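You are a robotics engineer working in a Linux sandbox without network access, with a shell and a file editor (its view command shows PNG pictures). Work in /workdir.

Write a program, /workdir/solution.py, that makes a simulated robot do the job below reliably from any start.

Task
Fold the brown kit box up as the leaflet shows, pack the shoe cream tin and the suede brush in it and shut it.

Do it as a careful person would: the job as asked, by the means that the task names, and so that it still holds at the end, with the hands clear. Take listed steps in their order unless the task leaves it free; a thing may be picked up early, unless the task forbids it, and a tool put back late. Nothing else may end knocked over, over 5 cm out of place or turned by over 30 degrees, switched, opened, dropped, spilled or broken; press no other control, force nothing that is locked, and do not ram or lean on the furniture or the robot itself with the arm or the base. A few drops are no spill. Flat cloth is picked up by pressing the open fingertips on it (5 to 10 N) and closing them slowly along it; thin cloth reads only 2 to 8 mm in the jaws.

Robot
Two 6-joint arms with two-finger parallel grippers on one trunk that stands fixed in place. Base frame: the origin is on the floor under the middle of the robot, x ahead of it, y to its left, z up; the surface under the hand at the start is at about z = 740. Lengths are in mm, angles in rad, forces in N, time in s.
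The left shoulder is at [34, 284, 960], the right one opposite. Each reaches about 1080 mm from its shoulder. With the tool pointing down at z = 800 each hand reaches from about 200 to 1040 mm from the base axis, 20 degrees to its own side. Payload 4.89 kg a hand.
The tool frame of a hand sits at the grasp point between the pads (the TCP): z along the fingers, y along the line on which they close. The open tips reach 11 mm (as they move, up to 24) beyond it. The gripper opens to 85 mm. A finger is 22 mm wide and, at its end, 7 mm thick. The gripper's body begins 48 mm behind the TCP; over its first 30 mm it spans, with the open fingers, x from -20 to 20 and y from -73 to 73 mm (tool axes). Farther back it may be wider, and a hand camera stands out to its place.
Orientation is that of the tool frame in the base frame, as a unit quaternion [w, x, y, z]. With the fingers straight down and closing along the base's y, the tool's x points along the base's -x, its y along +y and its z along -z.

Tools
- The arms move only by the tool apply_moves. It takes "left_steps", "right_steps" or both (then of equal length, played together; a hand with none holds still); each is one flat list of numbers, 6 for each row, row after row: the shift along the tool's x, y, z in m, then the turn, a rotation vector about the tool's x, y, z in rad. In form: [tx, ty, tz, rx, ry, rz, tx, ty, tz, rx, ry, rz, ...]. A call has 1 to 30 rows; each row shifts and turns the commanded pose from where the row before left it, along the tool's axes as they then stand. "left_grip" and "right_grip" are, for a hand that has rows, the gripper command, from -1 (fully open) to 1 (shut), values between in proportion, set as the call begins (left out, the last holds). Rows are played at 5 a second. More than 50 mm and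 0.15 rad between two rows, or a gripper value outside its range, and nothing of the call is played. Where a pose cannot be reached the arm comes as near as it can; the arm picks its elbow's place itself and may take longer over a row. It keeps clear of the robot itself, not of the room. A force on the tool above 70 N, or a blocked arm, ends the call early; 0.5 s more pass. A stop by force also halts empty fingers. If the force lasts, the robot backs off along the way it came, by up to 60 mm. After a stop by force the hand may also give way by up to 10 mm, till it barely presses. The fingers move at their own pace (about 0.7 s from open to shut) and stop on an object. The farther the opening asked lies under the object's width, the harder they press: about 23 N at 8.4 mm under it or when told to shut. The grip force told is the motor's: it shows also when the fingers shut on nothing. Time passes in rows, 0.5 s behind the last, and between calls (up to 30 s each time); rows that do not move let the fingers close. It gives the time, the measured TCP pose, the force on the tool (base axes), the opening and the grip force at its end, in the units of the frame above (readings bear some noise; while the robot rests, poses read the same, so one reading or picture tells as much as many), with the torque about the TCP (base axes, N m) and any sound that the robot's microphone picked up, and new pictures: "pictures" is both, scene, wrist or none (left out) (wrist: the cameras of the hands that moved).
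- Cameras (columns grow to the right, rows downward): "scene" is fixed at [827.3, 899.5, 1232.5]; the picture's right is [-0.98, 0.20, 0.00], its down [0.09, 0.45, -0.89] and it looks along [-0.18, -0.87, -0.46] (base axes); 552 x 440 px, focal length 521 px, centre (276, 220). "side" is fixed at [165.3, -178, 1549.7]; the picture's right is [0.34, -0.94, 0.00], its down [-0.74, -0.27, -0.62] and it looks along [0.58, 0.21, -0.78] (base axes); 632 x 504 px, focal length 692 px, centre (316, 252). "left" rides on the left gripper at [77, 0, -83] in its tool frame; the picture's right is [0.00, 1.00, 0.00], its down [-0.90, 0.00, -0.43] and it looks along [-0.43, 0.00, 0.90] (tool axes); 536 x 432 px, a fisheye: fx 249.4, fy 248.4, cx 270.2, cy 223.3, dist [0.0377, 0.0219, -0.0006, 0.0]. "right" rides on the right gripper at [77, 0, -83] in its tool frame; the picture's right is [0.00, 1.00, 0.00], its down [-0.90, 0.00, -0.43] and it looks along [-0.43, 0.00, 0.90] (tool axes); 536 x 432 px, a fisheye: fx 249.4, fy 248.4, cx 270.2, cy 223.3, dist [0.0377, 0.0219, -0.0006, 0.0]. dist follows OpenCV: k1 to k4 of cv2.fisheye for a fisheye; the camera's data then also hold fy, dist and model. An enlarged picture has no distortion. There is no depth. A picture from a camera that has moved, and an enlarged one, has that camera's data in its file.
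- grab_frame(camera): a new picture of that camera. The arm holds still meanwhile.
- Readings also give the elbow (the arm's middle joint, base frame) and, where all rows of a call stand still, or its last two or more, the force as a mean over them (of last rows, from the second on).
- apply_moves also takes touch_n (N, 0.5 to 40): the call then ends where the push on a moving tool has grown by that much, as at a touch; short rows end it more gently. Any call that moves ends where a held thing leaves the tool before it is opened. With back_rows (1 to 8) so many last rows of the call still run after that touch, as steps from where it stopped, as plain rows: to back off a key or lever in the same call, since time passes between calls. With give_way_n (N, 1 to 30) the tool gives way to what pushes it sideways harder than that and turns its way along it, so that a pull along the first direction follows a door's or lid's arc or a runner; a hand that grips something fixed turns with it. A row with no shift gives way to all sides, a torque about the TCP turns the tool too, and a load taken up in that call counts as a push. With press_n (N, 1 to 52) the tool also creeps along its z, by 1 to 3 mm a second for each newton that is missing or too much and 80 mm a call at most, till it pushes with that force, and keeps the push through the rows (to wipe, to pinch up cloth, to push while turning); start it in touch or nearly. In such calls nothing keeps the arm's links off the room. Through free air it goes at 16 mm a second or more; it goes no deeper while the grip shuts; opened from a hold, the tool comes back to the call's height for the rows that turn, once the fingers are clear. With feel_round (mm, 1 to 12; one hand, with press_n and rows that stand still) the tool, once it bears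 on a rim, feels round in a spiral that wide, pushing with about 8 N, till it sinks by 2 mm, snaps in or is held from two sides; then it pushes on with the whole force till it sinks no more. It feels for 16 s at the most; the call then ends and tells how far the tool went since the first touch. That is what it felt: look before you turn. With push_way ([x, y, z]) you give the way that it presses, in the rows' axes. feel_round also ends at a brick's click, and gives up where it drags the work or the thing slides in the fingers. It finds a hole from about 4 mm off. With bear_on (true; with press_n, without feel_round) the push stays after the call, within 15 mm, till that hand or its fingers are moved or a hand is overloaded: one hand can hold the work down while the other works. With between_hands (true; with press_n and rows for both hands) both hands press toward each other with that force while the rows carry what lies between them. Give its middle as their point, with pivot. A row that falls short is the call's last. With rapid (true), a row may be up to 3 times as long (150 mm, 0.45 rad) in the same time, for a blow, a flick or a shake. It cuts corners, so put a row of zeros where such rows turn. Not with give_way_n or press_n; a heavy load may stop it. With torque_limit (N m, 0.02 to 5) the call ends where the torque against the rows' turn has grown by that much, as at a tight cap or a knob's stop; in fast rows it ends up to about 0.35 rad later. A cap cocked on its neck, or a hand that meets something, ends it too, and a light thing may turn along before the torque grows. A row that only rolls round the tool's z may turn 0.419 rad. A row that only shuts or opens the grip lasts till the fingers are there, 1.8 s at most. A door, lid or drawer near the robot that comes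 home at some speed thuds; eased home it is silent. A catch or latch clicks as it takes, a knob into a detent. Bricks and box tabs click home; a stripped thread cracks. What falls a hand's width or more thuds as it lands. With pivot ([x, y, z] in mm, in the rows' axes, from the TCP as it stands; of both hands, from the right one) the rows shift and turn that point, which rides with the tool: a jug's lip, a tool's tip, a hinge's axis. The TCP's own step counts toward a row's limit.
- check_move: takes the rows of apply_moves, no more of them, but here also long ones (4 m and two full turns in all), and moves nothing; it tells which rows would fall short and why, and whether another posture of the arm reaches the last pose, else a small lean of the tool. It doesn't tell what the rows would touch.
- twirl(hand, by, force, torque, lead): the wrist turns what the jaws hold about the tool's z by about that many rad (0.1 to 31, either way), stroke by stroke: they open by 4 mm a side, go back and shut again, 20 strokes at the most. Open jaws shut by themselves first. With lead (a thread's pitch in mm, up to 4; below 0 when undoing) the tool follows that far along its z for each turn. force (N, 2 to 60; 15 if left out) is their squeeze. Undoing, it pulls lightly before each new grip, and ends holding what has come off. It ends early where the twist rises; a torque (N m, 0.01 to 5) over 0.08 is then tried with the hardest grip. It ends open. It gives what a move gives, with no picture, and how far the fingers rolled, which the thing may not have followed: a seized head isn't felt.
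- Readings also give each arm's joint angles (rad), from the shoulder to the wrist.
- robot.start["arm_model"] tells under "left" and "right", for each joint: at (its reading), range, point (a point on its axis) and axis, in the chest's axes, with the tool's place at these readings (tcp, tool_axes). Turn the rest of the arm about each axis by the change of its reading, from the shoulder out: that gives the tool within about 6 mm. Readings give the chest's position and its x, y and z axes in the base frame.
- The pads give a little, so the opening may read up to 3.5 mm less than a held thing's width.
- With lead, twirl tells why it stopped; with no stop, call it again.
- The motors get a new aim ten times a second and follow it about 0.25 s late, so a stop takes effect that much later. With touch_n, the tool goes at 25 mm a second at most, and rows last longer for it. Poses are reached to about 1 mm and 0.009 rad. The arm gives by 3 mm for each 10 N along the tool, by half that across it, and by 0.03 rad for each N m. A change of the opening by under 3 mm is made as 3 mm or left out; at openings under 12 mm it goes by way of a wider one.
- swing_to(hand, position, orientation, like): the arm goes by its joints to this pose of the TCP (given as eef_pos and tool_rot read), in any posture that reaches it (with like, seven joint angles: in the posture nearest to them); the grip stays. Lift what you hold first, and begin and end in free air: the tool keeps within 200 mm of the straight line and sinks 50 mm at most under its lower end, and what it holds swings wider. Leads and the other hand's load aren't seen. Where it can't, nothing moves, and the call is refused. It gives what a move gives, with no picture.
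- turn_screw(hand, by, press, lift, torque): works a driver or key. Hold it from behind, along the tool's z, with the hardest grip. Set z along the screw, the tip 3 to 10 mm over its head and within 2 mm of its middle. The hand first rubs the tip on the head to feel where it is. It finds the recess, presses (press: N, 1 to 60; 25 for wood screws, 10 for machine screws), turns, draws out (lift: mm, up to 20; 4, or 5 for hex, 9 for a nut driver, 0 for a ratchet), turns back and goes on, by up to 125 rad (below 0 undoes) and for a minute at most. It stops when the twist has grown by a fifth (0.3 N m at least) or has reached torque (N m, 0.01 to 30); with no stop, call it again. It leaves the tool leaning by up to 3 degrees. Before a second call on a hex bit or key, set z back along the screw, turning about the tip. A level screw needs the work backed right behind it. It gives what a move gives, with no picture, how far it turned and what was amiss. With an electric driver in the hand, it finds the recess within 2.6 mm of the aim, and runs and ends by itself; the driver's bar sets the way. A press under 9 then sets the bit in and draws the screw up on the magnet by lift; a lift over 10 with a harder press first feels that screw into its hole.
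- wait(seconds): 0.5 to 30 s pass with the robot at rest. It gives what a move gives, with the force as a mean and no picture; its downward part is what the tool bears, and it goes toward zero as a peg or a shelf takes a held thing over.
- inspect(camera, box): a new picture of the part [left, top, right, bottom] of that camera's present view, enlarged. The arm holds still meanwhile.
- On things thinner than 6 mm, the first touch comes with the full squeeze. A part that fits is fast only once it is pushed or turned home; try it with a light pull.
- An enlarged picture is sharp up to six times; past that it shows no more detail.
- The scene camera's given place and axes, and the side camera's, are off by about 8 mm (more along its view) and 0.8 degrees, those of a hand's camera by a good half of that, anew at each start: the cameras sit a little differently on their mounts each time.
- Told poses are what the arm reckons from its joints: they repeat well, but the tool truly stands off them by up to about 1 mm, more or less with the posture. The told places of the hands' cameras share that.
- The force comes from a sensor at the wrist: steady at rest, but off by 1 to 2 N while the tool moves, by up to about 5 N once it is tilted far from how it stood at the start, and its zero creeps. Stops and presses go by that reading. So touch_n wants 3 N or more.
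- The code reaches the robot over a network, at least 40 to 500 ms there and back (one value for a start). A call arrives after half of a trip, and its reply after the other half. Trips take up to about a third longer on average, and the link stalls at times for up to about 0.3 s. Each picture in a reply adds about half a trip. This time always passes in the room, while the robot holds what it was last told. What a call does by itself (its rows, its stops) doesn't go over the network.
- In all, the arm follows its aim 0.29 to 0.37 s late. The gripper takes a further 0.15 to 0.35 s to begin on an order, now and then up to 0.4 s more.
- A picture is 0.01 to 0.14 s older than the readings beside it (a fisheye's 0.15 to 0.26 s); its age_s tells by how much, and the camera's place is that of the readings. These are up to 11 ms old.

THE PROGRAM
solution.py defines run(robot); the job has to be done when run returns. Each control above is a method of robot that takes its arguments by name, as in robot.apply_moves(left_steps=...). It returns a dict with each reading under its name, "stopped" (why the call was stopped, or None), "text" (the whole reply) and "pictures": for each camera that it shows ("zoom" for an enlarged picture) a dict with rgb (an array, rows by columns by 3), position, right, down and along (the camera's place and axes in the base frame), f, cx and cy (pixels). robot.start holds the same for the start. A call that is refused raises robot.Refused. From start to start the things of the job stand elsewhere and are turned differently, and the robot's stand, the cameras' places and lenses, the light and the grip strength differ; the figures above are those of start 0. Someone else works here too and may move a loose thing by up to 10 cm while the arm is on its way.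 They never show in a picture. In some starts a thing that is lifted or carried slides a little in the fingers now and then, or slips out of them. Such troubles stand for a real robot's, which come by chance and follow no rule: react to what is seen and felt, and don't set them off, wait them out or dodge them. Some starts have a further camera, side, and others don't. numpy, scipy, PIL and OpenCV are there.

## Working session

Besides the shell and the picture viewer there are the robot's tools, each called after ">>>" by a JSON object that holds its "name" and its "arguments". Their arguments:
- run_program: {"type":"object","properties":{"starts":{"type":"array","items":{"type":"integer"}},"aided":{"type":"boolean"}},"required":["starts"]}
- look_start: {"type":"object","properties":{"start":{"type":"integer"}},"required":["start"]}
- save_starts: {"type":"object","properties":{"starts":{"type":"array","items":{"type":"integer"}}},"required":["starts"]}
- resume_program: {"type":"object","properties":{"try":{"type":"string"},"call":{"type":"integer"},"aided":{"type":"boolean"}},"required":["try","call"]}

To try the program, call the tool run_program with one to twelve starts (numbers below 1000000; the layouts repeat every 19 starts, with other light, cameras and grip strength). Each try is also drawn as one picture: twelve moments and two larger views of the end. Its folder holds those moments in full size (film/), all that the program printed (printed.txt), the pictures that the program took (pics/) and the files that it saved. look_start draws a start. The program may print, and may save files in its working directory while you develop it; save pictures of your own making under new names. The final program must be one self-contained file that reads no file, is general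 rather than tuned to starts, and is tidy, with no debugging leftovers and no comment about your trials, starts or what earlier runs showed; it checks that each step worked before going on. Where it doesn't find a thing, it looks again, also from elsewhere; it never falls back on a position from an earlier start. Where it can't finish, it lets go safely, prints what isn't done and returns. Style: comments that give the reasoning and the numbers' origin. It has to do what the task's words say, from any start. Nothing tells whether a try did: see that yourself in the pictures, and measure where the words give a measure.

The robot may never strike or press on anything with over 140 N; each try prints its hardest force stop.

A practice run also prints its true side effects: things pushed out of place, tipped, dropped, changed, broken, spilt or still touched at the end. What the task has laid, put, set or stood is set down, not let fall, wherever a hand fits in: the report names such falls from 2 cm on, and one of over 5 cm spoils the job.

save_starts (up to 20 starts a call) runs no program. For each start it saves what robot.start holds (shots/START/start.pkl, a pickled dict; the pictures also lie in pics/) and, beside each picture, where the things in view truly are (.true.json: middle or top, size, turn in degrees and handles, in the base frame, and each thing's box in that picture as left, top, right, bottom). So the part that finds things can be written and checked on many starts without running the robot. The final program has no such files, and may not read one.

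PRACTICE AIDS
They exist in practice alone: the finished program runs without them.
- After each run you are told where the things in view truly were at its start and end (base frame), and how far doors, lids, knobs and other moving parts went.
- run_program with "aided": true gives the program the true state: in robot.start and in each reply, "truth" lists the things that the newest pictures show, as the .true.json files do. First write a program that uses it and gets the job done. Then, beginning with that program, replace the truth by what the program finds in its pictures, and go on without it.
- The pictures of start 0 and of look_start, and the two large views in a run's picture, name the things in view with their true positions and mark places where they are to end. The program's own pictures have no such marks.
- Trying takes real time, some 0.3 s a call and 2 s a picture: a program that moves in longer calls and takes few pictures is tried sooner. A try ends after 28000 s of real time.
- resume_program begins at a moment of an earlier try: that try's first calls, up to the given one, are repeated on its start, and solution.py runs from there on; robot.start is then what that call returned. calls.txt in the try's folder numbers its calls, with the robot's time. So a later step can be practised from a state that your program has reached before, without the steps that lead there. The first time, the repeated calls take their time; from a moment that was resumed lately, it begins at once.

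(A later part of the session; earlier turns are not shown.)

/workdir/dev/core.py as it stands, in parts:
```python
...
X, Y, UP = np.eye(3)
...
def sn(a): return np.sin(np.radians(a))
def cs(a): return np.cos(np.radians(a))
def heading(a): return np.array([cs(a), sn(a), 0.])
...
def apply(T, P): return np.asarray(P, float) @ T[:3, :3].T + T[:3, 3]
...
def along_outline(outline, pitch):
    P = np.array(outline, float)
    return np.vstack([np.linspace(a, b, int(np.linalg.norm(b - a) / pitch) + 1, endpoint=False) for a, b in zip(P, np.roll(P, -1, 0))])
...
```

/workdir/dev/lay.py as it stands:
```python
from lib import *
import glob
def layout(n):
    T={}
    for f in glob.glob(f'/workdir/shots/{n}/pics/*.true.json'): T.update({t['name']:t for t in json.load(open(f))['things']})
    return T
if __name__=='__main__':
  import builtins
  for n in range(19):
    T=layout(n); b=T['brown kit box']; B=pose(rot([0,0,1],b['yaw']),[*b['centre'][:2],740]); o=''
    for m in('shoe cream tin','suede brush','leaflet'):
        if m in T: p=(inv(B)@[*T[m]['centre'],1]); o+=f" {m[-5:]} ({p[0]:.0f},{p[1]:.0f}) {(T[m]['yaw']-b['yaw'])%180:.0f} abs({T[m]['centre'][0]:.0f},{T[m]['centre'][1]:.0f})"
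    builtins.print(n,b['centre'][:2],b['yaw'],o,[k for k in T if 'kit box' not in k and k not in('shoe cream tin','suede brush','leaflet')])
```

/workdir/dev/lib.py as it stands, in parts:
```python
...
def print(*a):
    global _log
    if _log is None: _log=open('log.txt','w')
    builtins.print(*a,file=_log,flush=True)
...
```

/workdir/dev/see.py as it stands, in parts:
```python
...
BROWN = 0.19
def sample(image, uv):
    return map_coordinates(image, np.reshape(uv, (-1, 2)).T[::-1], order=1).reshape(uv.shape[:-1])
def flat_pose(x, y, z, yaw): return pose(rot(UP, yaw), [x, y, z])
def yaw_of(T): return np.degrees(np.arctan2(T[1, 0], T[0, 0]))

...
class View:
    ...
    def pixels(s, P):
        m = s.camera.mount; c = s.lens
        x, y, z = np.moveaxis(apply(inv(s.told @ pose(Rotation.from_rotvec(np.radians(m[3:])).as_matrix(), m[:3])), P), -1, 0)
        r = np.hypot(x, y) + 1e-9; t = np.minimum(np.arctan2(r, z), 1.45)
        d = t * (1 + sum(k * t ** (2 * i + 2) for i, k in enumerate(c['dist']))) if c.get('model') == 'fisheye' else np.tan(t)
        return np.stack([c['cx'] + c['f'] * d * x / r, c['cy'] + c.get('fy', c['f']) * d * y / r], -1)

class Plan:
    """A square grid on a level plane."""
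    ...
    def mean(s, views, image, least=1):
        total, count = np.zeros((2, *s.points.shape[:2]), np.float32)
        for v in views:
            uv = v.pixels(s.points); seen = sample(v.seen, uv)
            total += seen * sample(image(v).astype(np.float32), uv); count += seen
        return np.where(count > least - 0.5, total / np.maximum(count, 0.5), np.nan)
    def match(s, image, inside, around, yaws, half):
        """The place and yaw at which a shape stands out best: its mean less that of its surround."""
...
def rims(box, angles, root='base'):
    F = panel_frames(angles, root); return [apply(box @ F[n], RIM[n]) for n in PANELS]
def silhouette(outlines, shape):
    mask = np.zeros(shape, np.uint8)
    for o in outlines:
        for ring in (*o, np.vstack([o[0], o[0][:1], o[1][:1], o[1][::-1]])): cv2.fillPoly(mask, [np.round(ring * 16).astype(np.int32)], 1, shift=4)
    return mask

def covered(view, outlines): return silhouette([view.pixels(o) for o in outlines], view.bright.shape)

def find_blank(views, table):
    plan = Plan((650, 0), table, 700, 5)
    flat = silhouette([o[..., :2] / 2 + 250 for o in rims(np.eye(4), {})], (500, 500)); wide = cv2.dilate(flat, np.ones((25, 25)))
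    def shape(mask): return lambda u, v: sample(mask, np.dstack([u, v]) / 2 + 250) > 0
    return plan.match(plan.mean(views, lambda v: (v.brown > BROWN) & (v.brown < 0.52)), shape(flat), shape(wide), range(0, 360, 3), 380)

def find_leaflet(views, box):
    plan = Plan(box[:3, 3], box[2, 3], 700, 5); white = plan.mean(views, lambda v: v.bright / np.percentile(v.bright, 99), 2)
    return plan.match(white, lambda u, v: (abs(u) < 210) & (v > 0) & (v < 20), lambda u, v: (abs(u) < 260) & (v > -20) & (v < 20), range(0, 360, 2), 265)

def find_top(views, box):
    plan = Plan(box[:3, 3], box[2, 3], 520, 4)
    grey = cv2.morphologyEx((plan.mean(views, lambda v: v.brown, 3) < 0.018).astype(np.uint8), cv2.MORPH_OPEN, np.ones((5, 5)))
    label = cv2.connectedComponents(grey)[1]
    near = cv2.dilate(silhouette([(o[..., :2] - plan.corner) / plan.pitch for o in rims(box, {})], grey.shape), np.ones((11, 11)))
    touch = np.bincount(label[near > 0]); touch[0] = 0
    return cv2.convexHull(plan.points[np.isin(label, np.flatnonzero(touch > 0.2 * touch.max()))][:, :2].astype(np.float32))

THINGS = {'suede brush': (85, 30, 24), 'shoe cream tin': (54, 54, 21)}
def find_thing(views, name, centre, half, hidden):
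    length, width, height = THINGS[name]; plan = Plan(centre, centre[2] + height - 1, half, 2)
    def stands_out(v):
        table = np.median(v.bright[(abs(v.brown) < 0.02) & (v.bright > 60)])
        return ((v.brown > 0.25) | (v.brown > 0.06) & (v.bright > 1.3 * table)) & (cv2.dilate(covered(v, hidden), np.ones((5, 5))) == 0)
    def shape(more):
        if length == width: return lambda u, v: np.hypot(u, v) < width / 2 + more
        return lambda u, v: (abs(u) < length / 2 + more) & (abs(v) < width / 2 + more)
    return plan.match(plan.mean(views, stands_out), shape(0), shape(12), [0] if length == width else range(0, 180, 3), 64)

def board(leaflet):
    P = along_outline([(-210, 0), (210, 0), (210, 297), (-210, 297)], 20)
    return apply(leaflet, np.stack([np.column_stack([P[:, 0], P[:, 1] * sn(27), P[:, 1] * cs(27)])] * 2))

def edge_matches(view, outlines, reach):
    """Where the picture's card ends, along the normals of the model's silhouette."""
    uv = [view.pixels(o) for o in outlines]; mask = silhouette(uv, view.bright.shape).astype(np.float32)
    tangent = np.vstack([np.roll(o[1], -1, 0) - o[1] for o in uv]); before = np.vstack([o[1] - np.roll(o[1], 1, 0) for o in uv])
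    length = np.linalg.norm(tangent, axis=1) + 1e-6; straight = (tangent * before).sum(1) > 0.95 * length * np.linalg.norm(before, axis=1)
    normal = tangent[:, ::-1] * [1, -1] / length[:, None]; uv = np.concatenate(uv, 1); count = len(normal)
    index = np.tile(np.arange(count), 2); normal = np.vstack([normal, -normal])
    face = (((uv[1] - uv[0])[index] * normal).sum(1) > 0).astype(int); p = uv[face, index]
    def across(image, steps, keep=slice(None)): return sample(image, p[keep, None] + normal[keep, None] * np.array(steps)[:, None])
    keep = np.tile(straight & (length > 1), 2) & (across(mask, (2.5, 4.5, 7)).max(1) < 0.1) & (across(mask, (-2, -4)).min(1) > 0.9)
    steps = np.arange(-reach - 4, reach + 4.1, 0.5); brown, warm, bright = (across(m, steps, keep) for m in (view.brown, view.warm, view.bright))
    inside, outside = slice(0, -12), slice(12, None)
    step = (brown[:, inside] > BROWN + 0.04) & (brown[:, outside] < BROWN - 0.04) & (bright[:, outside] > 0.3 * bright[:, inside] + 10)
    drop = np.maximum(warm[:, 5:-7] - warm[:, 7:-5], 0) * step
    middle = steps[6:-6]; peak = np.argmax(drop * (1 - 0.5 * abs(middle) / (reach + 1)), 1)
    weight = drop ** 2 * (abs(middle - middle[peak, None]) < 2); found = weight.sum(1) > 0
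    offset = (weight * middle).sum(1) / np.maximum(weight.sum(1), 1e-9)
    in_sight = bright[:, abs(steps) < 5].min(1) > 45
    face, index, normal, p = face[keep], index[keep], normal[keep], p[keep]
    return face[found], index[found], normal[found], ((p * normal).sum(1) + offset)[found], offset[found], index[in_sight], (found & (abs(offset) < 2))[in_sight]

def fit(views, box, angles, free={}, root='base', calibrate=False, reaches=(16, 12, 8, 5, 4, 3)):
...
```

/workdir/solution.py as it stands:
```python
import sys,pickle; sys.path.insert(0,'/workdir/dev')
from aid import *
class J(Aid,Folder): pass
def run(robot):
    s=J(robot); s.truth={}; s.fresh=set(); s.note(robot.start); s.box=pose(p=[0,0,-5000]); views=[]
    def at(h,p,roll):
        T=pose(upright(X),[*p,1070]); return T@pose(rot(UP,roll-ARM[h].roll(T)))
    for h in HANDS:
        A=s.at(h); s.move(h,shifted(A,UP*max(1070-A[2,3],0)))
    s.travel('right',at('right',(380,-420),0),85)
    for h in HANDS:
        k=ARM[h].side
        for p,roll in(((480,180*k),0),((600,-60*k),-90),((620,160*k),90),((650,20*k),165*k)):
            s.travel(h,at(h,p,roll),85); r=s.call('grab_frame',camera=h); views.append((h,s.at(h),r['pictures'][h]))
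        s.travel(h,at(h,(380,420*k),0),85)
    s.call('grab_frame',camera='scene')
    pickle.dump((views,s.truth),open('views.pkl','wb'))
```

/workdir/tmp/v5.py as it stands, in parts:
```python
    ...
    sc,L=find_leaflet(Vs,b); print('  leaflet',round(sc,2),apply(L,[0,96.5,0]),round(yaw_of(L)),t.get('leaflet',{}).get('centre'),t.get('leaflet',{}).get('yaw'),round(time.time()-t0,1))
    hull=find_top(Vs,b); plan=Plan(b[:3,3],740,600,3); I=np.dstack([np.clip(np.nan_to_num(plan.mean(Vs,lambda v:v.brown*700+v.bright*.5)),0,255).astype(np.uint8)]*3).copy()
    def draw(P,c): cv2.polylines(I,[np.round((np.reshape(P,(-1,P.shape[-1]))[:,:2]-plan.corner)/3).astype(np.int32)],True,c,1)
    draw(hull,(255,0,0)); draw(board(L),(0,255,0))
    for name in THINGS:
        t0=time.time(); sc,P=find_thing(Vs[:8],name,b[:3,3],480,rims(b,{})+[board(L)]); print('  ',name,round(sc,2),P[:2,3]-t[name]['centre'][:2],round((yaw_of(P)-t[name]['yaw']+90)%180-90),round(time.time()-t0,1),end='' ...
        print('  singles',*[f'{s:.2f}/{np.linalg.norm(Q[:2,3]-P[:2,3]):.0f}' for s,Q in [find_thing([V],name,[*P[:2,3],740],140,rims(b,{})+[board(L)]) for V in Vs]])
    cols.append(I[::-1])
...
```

View /workdir/tmp/m.png

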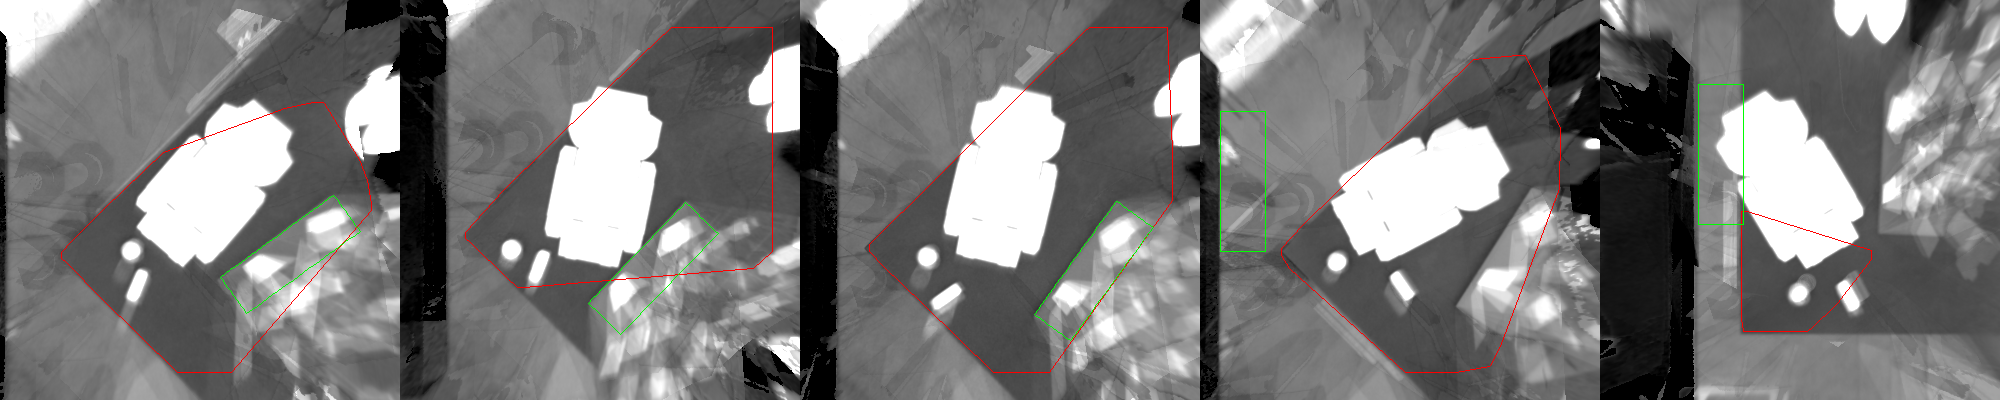

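```bash
cd /workdir && python3 - <<'E'
s=open('dev/see.py').read()
a=s.index('def find_blank'); b=s.index('def edge_matches')
s=s[:a]+'''def find_blank(views, table):
    plan = Plan((650, 0), table, 650, 8)
    flat = silhouette([o[..., :2] / 2 + 250 for o in rims(np.eye(4), {})], (500, 500)); wide = cv2.dilate(flat, np.ones((25, 25)))
    def shape(mask): return lambda u, v: sample(mask, np.dstack([u, v]) / 2 + 250) > 0
    return plan.match(plan.mean(views, lambda v: (v.brown > BROWN) & (v.brown < 0.52)), shape(flat), shape(wide), range(0, 360, 3), 380)

def board(leaflet, more=0):
    P = along_outline([(-210 - more, -more), (210 + more, -more), (210 + more, 297 + more), (-210 - more, 297 + more)], 20)
    return apply(leaflet, np.stack([np.column_stack([P[:, 0], P[:, 1] * sn(27), P[:, 1] * cs(27)])] * 2))

def find_leaflet(views, box):
    def white(v): return np.clip(v.bright / np.percentile(v.bright, 99) * 4 - 2.6, 0, 1)
    plan = Plan(box[:3, 3], box[2, 3], 700, 7); image = plan.mean(views, white, 2); whites = [white(v) for v in views]
    def contrast(T):
        means = []
        for P in (board(T, -8), board(T, 12)):
            seen, value = np.array([[sample(m, v.pixels(P[0])) for m in (v.seen, w)] for v, w in zip(views, whites)]).sum(0); means.append(value.sum() / (seen.sum() + 50))
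        return means[0] - means[1]
    found = [plan.match(image, lambda u, v: (abs(u) < 210) & (v > 0) & (v < 21), lambda u, v: (abs(u) < 260) & (abs(v) < 21), range(a, a + 30, 2), 265)[1] for a in range(0, 360, 30)]
    return max(((contrast(T), T) for T in found), key=lambda f: f[0])

def find_edges(views, box):
    plan = Plan(box[:3, 3], box[2, 3], 500, 4); warm = plan.mean(views, lambda v: v.brown, 3)
    warm[cv2.dilate((warm > 0.13).astype(np.uint8), np.ones((5, 5))) > 0] = np.nan
    slope = np.nan_to_num(np.clip(np.dstack(np.gradient(warm)[::-1]), -0.02, 0.02)).reshape(-1, 2); P = plan.points.reshape(-1, 3) - box[:3, 3]
    def best(yaws):
        lines = []
        for yaw in yaws:
            n = heading(yaw); d = P @ n; profile = np.bincount((d[d > 0] / 4).astype(int), slope[d > 0] @ n[:2])
            profile = np.convolve(profile, [-.5, -.5, 0, 1, 1, 0, -.5, -.5], 'same'); lines.append((profile.max(), yaw, 4 * profile.argmax() + n @ box[:3, 3]))
        return max(lines)
    first = best(np.arange(90, 270, 0.5))
    return [first, best([first[1] + 90, first[1] - 90])]

THINGS = {'suede brush': (85, 30, 24), 'shoe cream tin': (54, 54, 21)}
def body(name, T, more=0):
    length, width, height = THINGS[name]; a, b = length / 2 + more, width / 2 + more
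    ring = [heading(k) * a for k in range(0, 360, 20)] if length == width else [(a, b, 0), (-a, b, 0), (-a, -b, 0), (a, -b, 0)]
    return apply(T, np.array([ring, ring + UP * height]))
def find_thing(views, name, centre, half, hidden):
    length, width, height = THINGS[name]; table = centre[2]; maps = {}
    for v in views:
        glare = v.bright > 1.2 * cv2.medianBlur(v.bright.astype(np.uint8), 101)
        maps[v] = ((v.brown > 0.25) | glare & (length == width)) & (cv2.dilate(covered(v, hidden), np.ones((5, 5))) == 0)
    def shape(more):
        if length == width: return lambda u, v: np.hypot(u, v) < width / 2 + more
        return lambda u, v: (abs(u) < length / 2 + more) & (abs(v) < width / 2 + more)
    yaws = range(0, 180, 10)
    for half, pitch in ((half, 5), (80, 1.5)):
        plan = Plan(centre, table + height - 1, half, pitch)
        score, T = plan.match(plan.mean(views, maps.get), shape(0), shape(12), yaws if length != width else [0], 64)
        centre, yaws = T[:3, 3], yaw_of(T) + np.arange(-8, 9, 2)
    return score, flat_pose(*centre[:2], table, yaw_of(T))

'''+s[b:]
open('dev/see.py','w').write(s)
s=open('tmp/v5.py').read()
s=s.replace("hull=find_top(Vs,b);","E=find_edges(Vs,b); print('  edges',np.array(E).ravel());").replace("draw(hull,(255,0,0));","[draw(np.array([heading(a)*d+k*heading(a+90) for k in(-900,900)]),(255,0,0)) for _,a,d in E]; hid=rims(b,{})+[board(L)];")
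s=s.replace("480,rims(b,{})+[board(L)])","480,hid)").replace("140,rims(b,{})+[board(L)]) for V in Vs]])","140,hid) for V in Vs]]); hid=hid+[body(name,P,3)]")
open('tmp/v5.py','w').write(s)
E
python3 tmp/v5.py
```

```text
4 coarse 0.85 [1.5 8.1 0.  1.7] 6.5
  leaflet 0.36 [1040.1 -118.8  740.8] -144 None None 10.6
  edges [   9.8  135.  -297.6    4.   225.  -148.5]
   suede brush 0.83 [0.9 1.3] -1 1.3  singles 0.71/6 0.93/1 0.80/3 0.88/1 0.87/3 0.86/1 0.92/2 0.84/1 0.76/58
   shoe cream tin 0.81 [0.9 1.3] -62 0.3  singles 0.92/2 0.74/1 0.91/1 0.94/1 0.93/2 0.94/1 0.31/3 0.94/2 0.63/21
8 coarse 0.84 [-0.8 -9.3  0.  -0.5] 7.1
  leaflet 0.61 [ 807.7 -262.8  738.8] -134 [806.0, -257.0, 873.0] -134.0 10.8
  edges [   4.3  135.5 -251.1    3.2  225.5  -46.1]
   suede brush 0.77 [ 1.3 -1.3] 0 1.3  singles 0.75/6 0.87/3 0.81/3 0.78/4 0.92/1 0.85/4 0.88/3 0.53/24 0.81/3
   shoe cream tin 0.78 [ 1.8 -1.8] -48 0.3  singles 0.90/3 0.95/1 0.86/3 0.46/90 0.56/1 0.91/1 0.93/1 0.88/3 0.75/8
10 coarse 0.8 [-5.2  3.7  0.   1.3] 7.0
  leaflet 0.39 [ 962.  -112.   742.2] -126 [950.0, -120.0, 873.0] -125.0 11.2
  edges [   4.2  135.  -202.     3.4  225.  -153.4]
   suede brush 0.84 [0.9 1.2] 1 1.2  singles 0.65/4 0.93/1 0.71/3 0.87/1 0.93/3 0.90/1 0.92/1 0.89/1 0.57/45
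   shoe cream tin 0.85 [0.9 1.7] -23 0.3  singles 0.93/1 0.83/2 0.89/1 0.92/1 0.61/1 0.94/2 0.89/3 0.93/1 0.66/8
13 coarse 0.83 [-5.5 -5.3  0.  -0.7] 6.4
  leaflet 0.62 [1073.   -43.8  738.6] -122 None None 10.3
  edges [   4.3  225.  -248.     3.4  135.  -101.7]
   suede brush 0.76 [ 0.6 -1.2] -1 1.3  singles 0.00/311 0.88/3 0.82/6 0.91/1 0.75/6 0.93/2 0.92/2 0.92/1 0.56/3
   shoe cream tin 0.79 [1.6 0.3] -35 0.4  singles 0.93/3 0.64/2 0.93/3 0.94/3 0.91/3 0.92/2 0.27/5 0.92/2 0.78/7
18 coarse 0.8 [-10.8 -18.2   0.    2.1] 7.5
  leaflet 0.39 [822.9 266.5 741.1] -90 [819.0, 258.0, 873.0] -93.0 12.0
  edges [   4.1  269.5  245.3    4.1  179.5 -168. ]
   suede brush 0.84 [1.4 0.5] 0 1.3  singles 0.83/4 0.92/1 0.77/3 0.86/1 0.79/2 0.87/1 0.93/1 0.84/3 0.65/1
   shoe cream tin 0.72 [1.9 0.5] 63 0.3  singles 0.90/1 0.64/1 0.88/1 0.52/3 0.86/1 0.94/1 0.50/6 0.68/3 0.80/4
```

View /workdir/tmp/m.png

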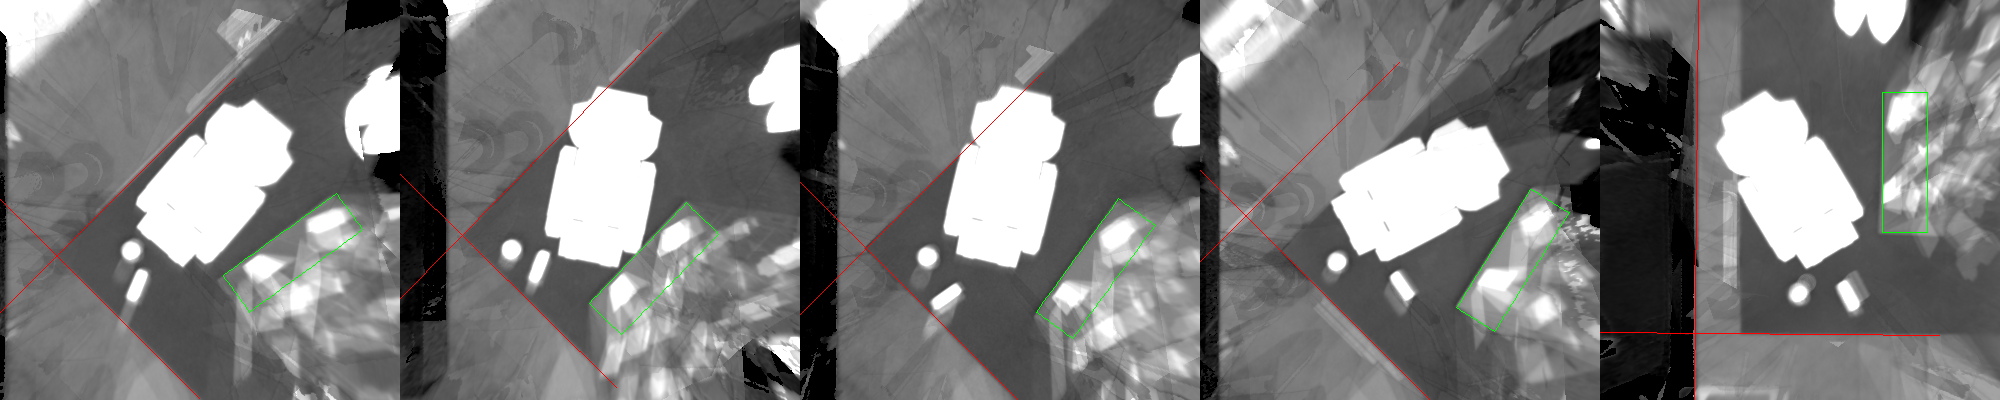

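```bash
cd /workdir && sed -i 's/np.clip(np.dstack(np.gradient(warm)\[::-1\]), -0.02, 0.02)/np.dstack(np.gradient(np.clip(warm, 0, 0.04))[::-1])/' dev/see.py && sed -i 's/E=find_edges(Vs,b)/E=find_edges(Vs[:8],b)/' tmp/v5.py && sed -i 's/    return max(((contrast(T), T) for T in found), key=lambda f: f\[0\])/    return max(((contrast(T), T) for T in found), key=lambda f: f[0])/' dev/see.py && python3 tmp/v5.py | grep edges
```

```text
  edges [   7.   135.  -301.6    2.2  225.  -152.5]
  edges [   4.   135.  -251.5    2.2  225.   -54.2]
  edges [   4.3  135.  -202.     2.9  225.  -153.4]
  edges [   3.3  134.5 -244.4    1.7  224.5 -259.4]
  edges [   2.8  179.5 -304.     2.4  269.5  241.3]
```

View /workdir/tmp/m.png

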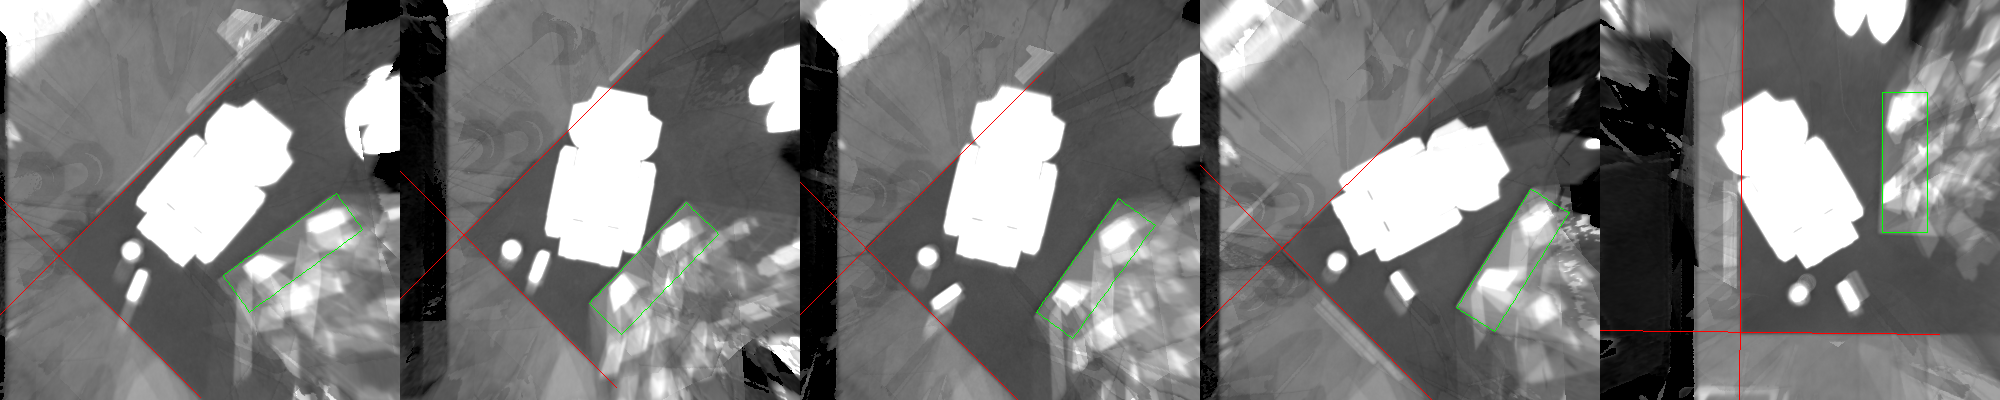

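```bash
cd /workdir && grep -h "left the tool" runs/*/log.txt | cut -c1-220 | head -5; for r in 021 022 023 024; do echo == $r; cut -c1-190 runs/${r}_start6/log.txt | tail -24; done; cat runs/024_start6/solution.py | tail -22
```

```text
   [30] right off 1.8mm 0.007rad  stopped in row 5 (right hand): the held thing left the tool; the comma 
== 021
[41] pass  R(-14.9,-190.1,36.4) F(2.8,-10.8,2.9) FW=8 IW=13 LFE=91 LS=91 RFE=86 RS=72 WT=13 d (-0.2,1.1,0.3) tilt 0
[42] off  R(-15.4,-205.8,11.3) F(-0.3,0.3,0.2) IW=1 LFE=91 LS=91 RFE=86 RS=72 WT=1 d (-0.2,1.1,0.3) tilt 0
[45] seated -0.9  R(-15.3,-198.8,-0.6) F(1.1,-8.1,0.6) IW=1 LFE=91 LS=91 RFE=86 RS=72 WT=1 d (-0.2,1.1,0.3) tilt 0
[46] pass  R(-15.9,-150.1,85.6) F(0.3,-3.3,0.8) FW=47 IW=10 LFE=91 LS=91 RFE=86 RS=72 WT=11 d (-0.5,1.3,0.5) tilt 0
[47] off  R(-15.1,-205.7,29.5) F(-0.3,0.1,0.4) FW=21 IW=1 LFE=91 LS=91 RFE=86 RS=72 WT=1 d (-0.5,1.3,0.5) tilt 0
[49] up  R(9.9,-103.4,90.8) F(-0.2,-2.0,-0.8) FW=79 IW=6 LFE=91 LS=91 RFE=86 RS=72 WT=7 d (0.5,0.7,0.1) tilt 0
[50] roll 0  R(10.1,-93.9,94.7) F(0.3,-1.2,-0.4) FW=85 IW=6 LFE=91 LS=91 RFE=88 RS=72 WT=6 d (0.5,0.7,0.1) tilt 0
[51] roll 15  R(10.5,-83.3,92.7) F(-0.3,-2.9,-0.5) FW=90 IW=6 LFE=91 LS=91 RFE=92 RS=72 WT=7 d (0.5,0.7,0.1) tilt 0
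[52] roll 30  R(10.5,-71.7,89.2) F(0.7,-3.5,2.7) FW=91 IW=13 LFE=102 LS=91 RFE=95 RS=72 WT=16 d (0.5,0.7,0.1) tilt 0
[53] roll 45  R(10.4,-62.4,82.7) F(0.7,-3.7,2.9) FW=91 IW=13 LFE=108 LS=91 RFE=100 RS=72 WT=30 d (0.5,0.7,0.1) tilt 0
[54] roll 60  R(10.5,-54.2,74.2) F(0.3,-3.6,2.2) FW=91 IW=13 LFE=108 LS=91 RFE=105 RS=74 WT=45 d (0.5,0.7,0.1) tilt 0
[55] roll 75  R(10.6,-49.4,64.3) F(0.7,-3.9,4.2) FW=91 IW=13 LFE=109 LS=91 RFE=112 RS=78 WT=59 d (0.6,0.8,-0.0) tilt 0
[56] roll 90  R(10.5,-46.5,53.8) F(0.1,-1.6,6.3) FW=91 IW=13 LFE=108 LS=91 RFE=117 RS=84 WT=72 d (0.6,0.8,-0.0) tilt 0
[57] swivel  R(35.6,-63.7,52.7) F(-1.2,0.7,2.8) FW=89 IW=11 LFE=91 LS=91 RFE=114 RS=86 WT=77 d (0.5,0.7,0.1) tilt 0
[58] close 50.4  R(35.6,-62.5,44.0) F(0.7,0.3,9.1) FW=90 IW=11 LFE=91 LS=91 RFE=115 RS=92 WT=86 d (0.5,0.7,0.1) tilt 0
[59] close 46.4  R(35.8,-59.5,43.5) F(0.9,-1.1,17.8) FW=90 IW=13 LFE=91 LS=91 RFE=114 RS=92 WT=85 d (0.5,0.7,0.1) tilt 0
[60] close 42.8  R(35.6,-61.1,43.5) F(1.2,-2.7,31.6) FW=90 IW=20 LFE=92 LS=91 RFE=113 RS=92 WT=81 d (0.5,0.7,0.1) tilt 0
   [30] right off 1.8mm 0.007rad  stopped in row 5 (right hand): the held thing left the tool; the comma 
[61] close 31.0  R(35.8,-68.4,21.0) F(0.9,0.0,0.5) FW=89 IW=62 LFE=91 LS=91 RFE=90 RS=89 WT=83 d (0.5,0.7,0.1) tilt 0
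[62] close 20.9  R(35.2,-73.3,18.2) F(2.2,-0.5,4.9) FW=89 IW=69 LFE=90 LS=91 RFE=90 RS=89 WT=92 d (0.3,0.5,0.2) tilt 0
[63] close 17.6  R(35.0,-76.1,18.8) F(0.1,5.3,3.6) FW=89 IW=84 LFE=90 LS=91 RFE=90 RS=89 WT=82 d (0.3,-0.2,-0.2) tilt 0
[33] : FW=89 IW=85 LFE=90 LS=91 RFE=90 RS=89 WT=82 | box [628.0, 95.0, 741.0] -55.0 0
[65] opened  R(34.7,-76.0,18.9) F(-1.3,2.7,0.5) FW=88 IW=76 LFE=90 LS=91 RFE=89 RS=88 WT=76 d (0.3,-0.2,-0.2) tilt 0
[38] : FW=52 IW=47 LFE=90 LS=82 RFE=86 RS=78 WT=51 | box [628.0, 92.0, 741.0] -55.0 0
== 022
32.1 17.6 [0.25, -0.46, -0.21]
inner wall {'centre': '(-0.5,-70.2,29.0)', 'pivot': '(-0.0,-76.6,54.0)', 'handles': '(0.2,-65.8,13.0)'}
wall top {'centre': '(-0.4,-78.8,53.0)', 'pivot': '(-0.4,-82.4,53.0)'}
front wall {'centre': '(-0.4,-82.4,27.0)', 'pivot': '(0.2,-81.6,2.0)'}
right front ear {'centre': '(67.9,-78.7,28.0)', 'pivot': '(97.3,-78.4,28.0)', 'handles': '(44.9,-78.5,24.0)'}
[68] (0, 0, -3) w=16.6 g=27.8  R(34.8,-76.5,18.9) F(-1.1,-1.3,10.7) FW=89 IW=90 LFE=90 LS=91 RFE=90 RS=89 WT=78 d (-0.1,-0.2,-0.1) tilt 0
[69] (0, 0, -6) w=15.8 g=27.2  R(34.8,-76.5,18.7) F(0.8,-1.5,17.1) FW=89 IW=91 LFE=90 LS=91 RFE=90 RS=89 WT=78 d (0.0,0.0,-0.0) tilt 0
[70] (0, 0, -9) w=15.8 g=25.8  R(34.8,-76.5,18.7) F(1.0,-3.5,23.5) FW=89 IW=92 LFE=90 LS=91 RFE=90 RS=88 WT=77 d (0.0,0.0,-0.0) tilt 0
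[71] (0, -3, -9) w=14.8 g=23.1  R(34.7,-77.1,18.7) F(-1.7,4.1,22.0) FW=89 IW=96 LFE=90 LS=91 RFE=90 RS=88 WT=75 d (0.0,0.0,-0.0) tilt 0
[72] (0, -6, -9) w=9.7 g=35.1  R(34.7,-79.9,18.2) F(-0.1,7.9,19.8) FW=90 IW=109 LFE=90 LS=91 RFE=90 RS=88 WT=71 d (-0.2,-0.6,-0.2) tilt 0
== 023
left_mean force: [1.32, -0.12, 36.15]
left_still pressing with: 35
left_wrist_torque: [0.04, -0.14, 0.07]
left_gripper_width: 2.9
left_grip_force: 30.8
left_joint angles: [0.178, 0.571, 0.0, 1.908, 2.475, 1.587, -2.361]
left_elbow: [285.1, 372.1, 1317.9]
right_eef_pos: [581.9, 20.4, 782.2]
right_tool_rot: [-0.003, 0.886, -0.464, 0.0]
right_ft_force: [6.4, 4.6, 19.8]
right_mean force: [7.47, 6.1, 19.74]
right_wrist_torque: [-0.2, 0.12, -0.18]
right_gripper_width: 9.7
right_grip_force: 35.3
right_joint angles: [0.503, 0.707, 0.0, 1.59, 2.302, 1.567, -1.674]
right_elbow: [298.1, -280.8, 1283.0]
right joints allow a turn about the tool's z of: [4.712, -1.396]
chest position: [-0.7, -0.2, 959.9]
chest axes: [[1.0, 0.0, 0.0009], [0.0, 1.0, 0.0001], [-0.0009, -0.0001, 1.0]]
[74] w=9.7 g=35.3  R(35.2,-79.4,18.2) F(-1.5,1.7,8.9) FW=90 IW=108 LFE=90 LS=91 RFE=90 RS=88 WT=72 d (0.0,0.0,-0.0) tilt 0
[75] w=14.0 g=0.0  R(35.1,-79.2,17.9) F(-0.0,-0.2,-0.5) FW=90 IW=106 LFE=90 LS=91 RFE=90 RS=88 WT=73 d (0.0,0.0,-0.0) tilt 0
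[76] w=20.2 g=0.2  R(34.9,-79.7,18.4) F(-0.0,-0.4,0.1) FW=90 IW=106 LFE=90 LS=91 RFE=90 RS=88 WT=73 d (0.0,0.0,-0.0) tilt 0
[77] w=29.9 g=0.1  R(35.4,-79.4,17.8) F(0.0,0.0,-0.3) FW=90 IW=106 LFE=90 LS=91 RFE=90 RS=88 WT=73 d (0.0,0.0,-0.0) tilt 0
[78] up  R(35.1,-80.1,72.9) F(-0.5,-0.4,0.1) FW=90 IW=106 LFE=90 LS=91 RFE=90 RS=88 WT=73 d (0.2,-0.1,-0.1) tilt 0
== 024
[81] z=55  R(19.4,-74.8,55.0) F(0.3,-0.2,0.4) FW=90 IW=105 LFE=90 LS=91 RFE=90 RS=88 WT=74 d (0.0,0.0,-0.0) tilt 0
[82] z=53  R(19.3,-74.1,54.4) F(0.4,0.9,3.2) FW=90 IW=104 LFE=90 LS=91 RFE=90 RS=88 WT=75 d (0.0,0.0,-0.0) tilt 0
   [5] right off 2.8mm 0.006rad   heard: click, click
[83] z=51  R(19.1,-74.0,53.6) F(0.4,-0.0,5.8) FW=90 IW=98 LFE=90 LS=91 RFE=90 RS=89 WT=80 d (0.0,0.0,-0.0) tilt 0 heard: click, click
[84] z=48  R(19.0,-73.9,53.2) F(1.0,-1.2,11.2) FW=90 IW=98 LFE=90 LS=91 RFE=90 RS=89 WT=80 d (-0.1,-0.2,0.1) tilt 0
[85] z=45  R(19.5,-72.9,52.6) F(-1.3,-0.5,15.0) FW=90 IW=98 LFE=90 LS=91 RFE=91 RS=89 WT=81 d (-0.1,-0.2,0.1) tilt 0
[86] z=42  R(19.4,-72.7,51.7) F(-1.6,-2.2,20.4) FW=90 IW=95 LFE=90 LS=91 RFE=91 RS=89 WT=85 d (-0.1,-0.2,0.1) tilt 0
[88] up  R(18.9,-74.2,99.8) F(-0.2,-0.2,0.4) FW=90 IW=94 LFE=90 LS=91 RFE=90 RS=89 WT=85 d (-0.1,-0.2,0.1) tilt 0
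[13] : FW=90 IW=94 LFE=90 LS=91 RFE=90 RS=89 WT=85 | box [628.0, 92.0, 741.0] -55.0 0
import sys; sys.path.insert(0,'/workdir/dev')
from steps2 import *
def run(robot):
    s=S2(robot); s.n0=78; s.hide=('LBE','RBE')
    r=s.call('grab_frame',camera='side'); s.cams=r['pictures']; s.loc()
    R=s.B[:3,:3].T@s.at('right')[:3,:3]; R=axes(-UP,X*np.sign(R[0,0]))
    s.go(right=s.P(R,(20,-74,62)),right_grip=1,hold=4,sync=True)
    for z in (55,53,51,48,45,42):
        s.go(right=s.P(R,(20,-74,z)),hold=3); s.st(f'z={z}','right')
    zoom(s,'side',(s.B@[0,-70,20,1])[:3],75)
    s.go(right=s.P(R,(20,-74,100)),hold=3); s.st(f'up','right')
    hh='left'
    s.cmd[hh]=s.at(hh); s.go(**{hh:s.above(s.cmd[hh],3)},hold=3,**{hh+'_grip':gripfor(35)}); s.unbear(hh,120); s.show()
    zoom(s,'side',(s.B@[0,-70,20,1])[:3],110)
```

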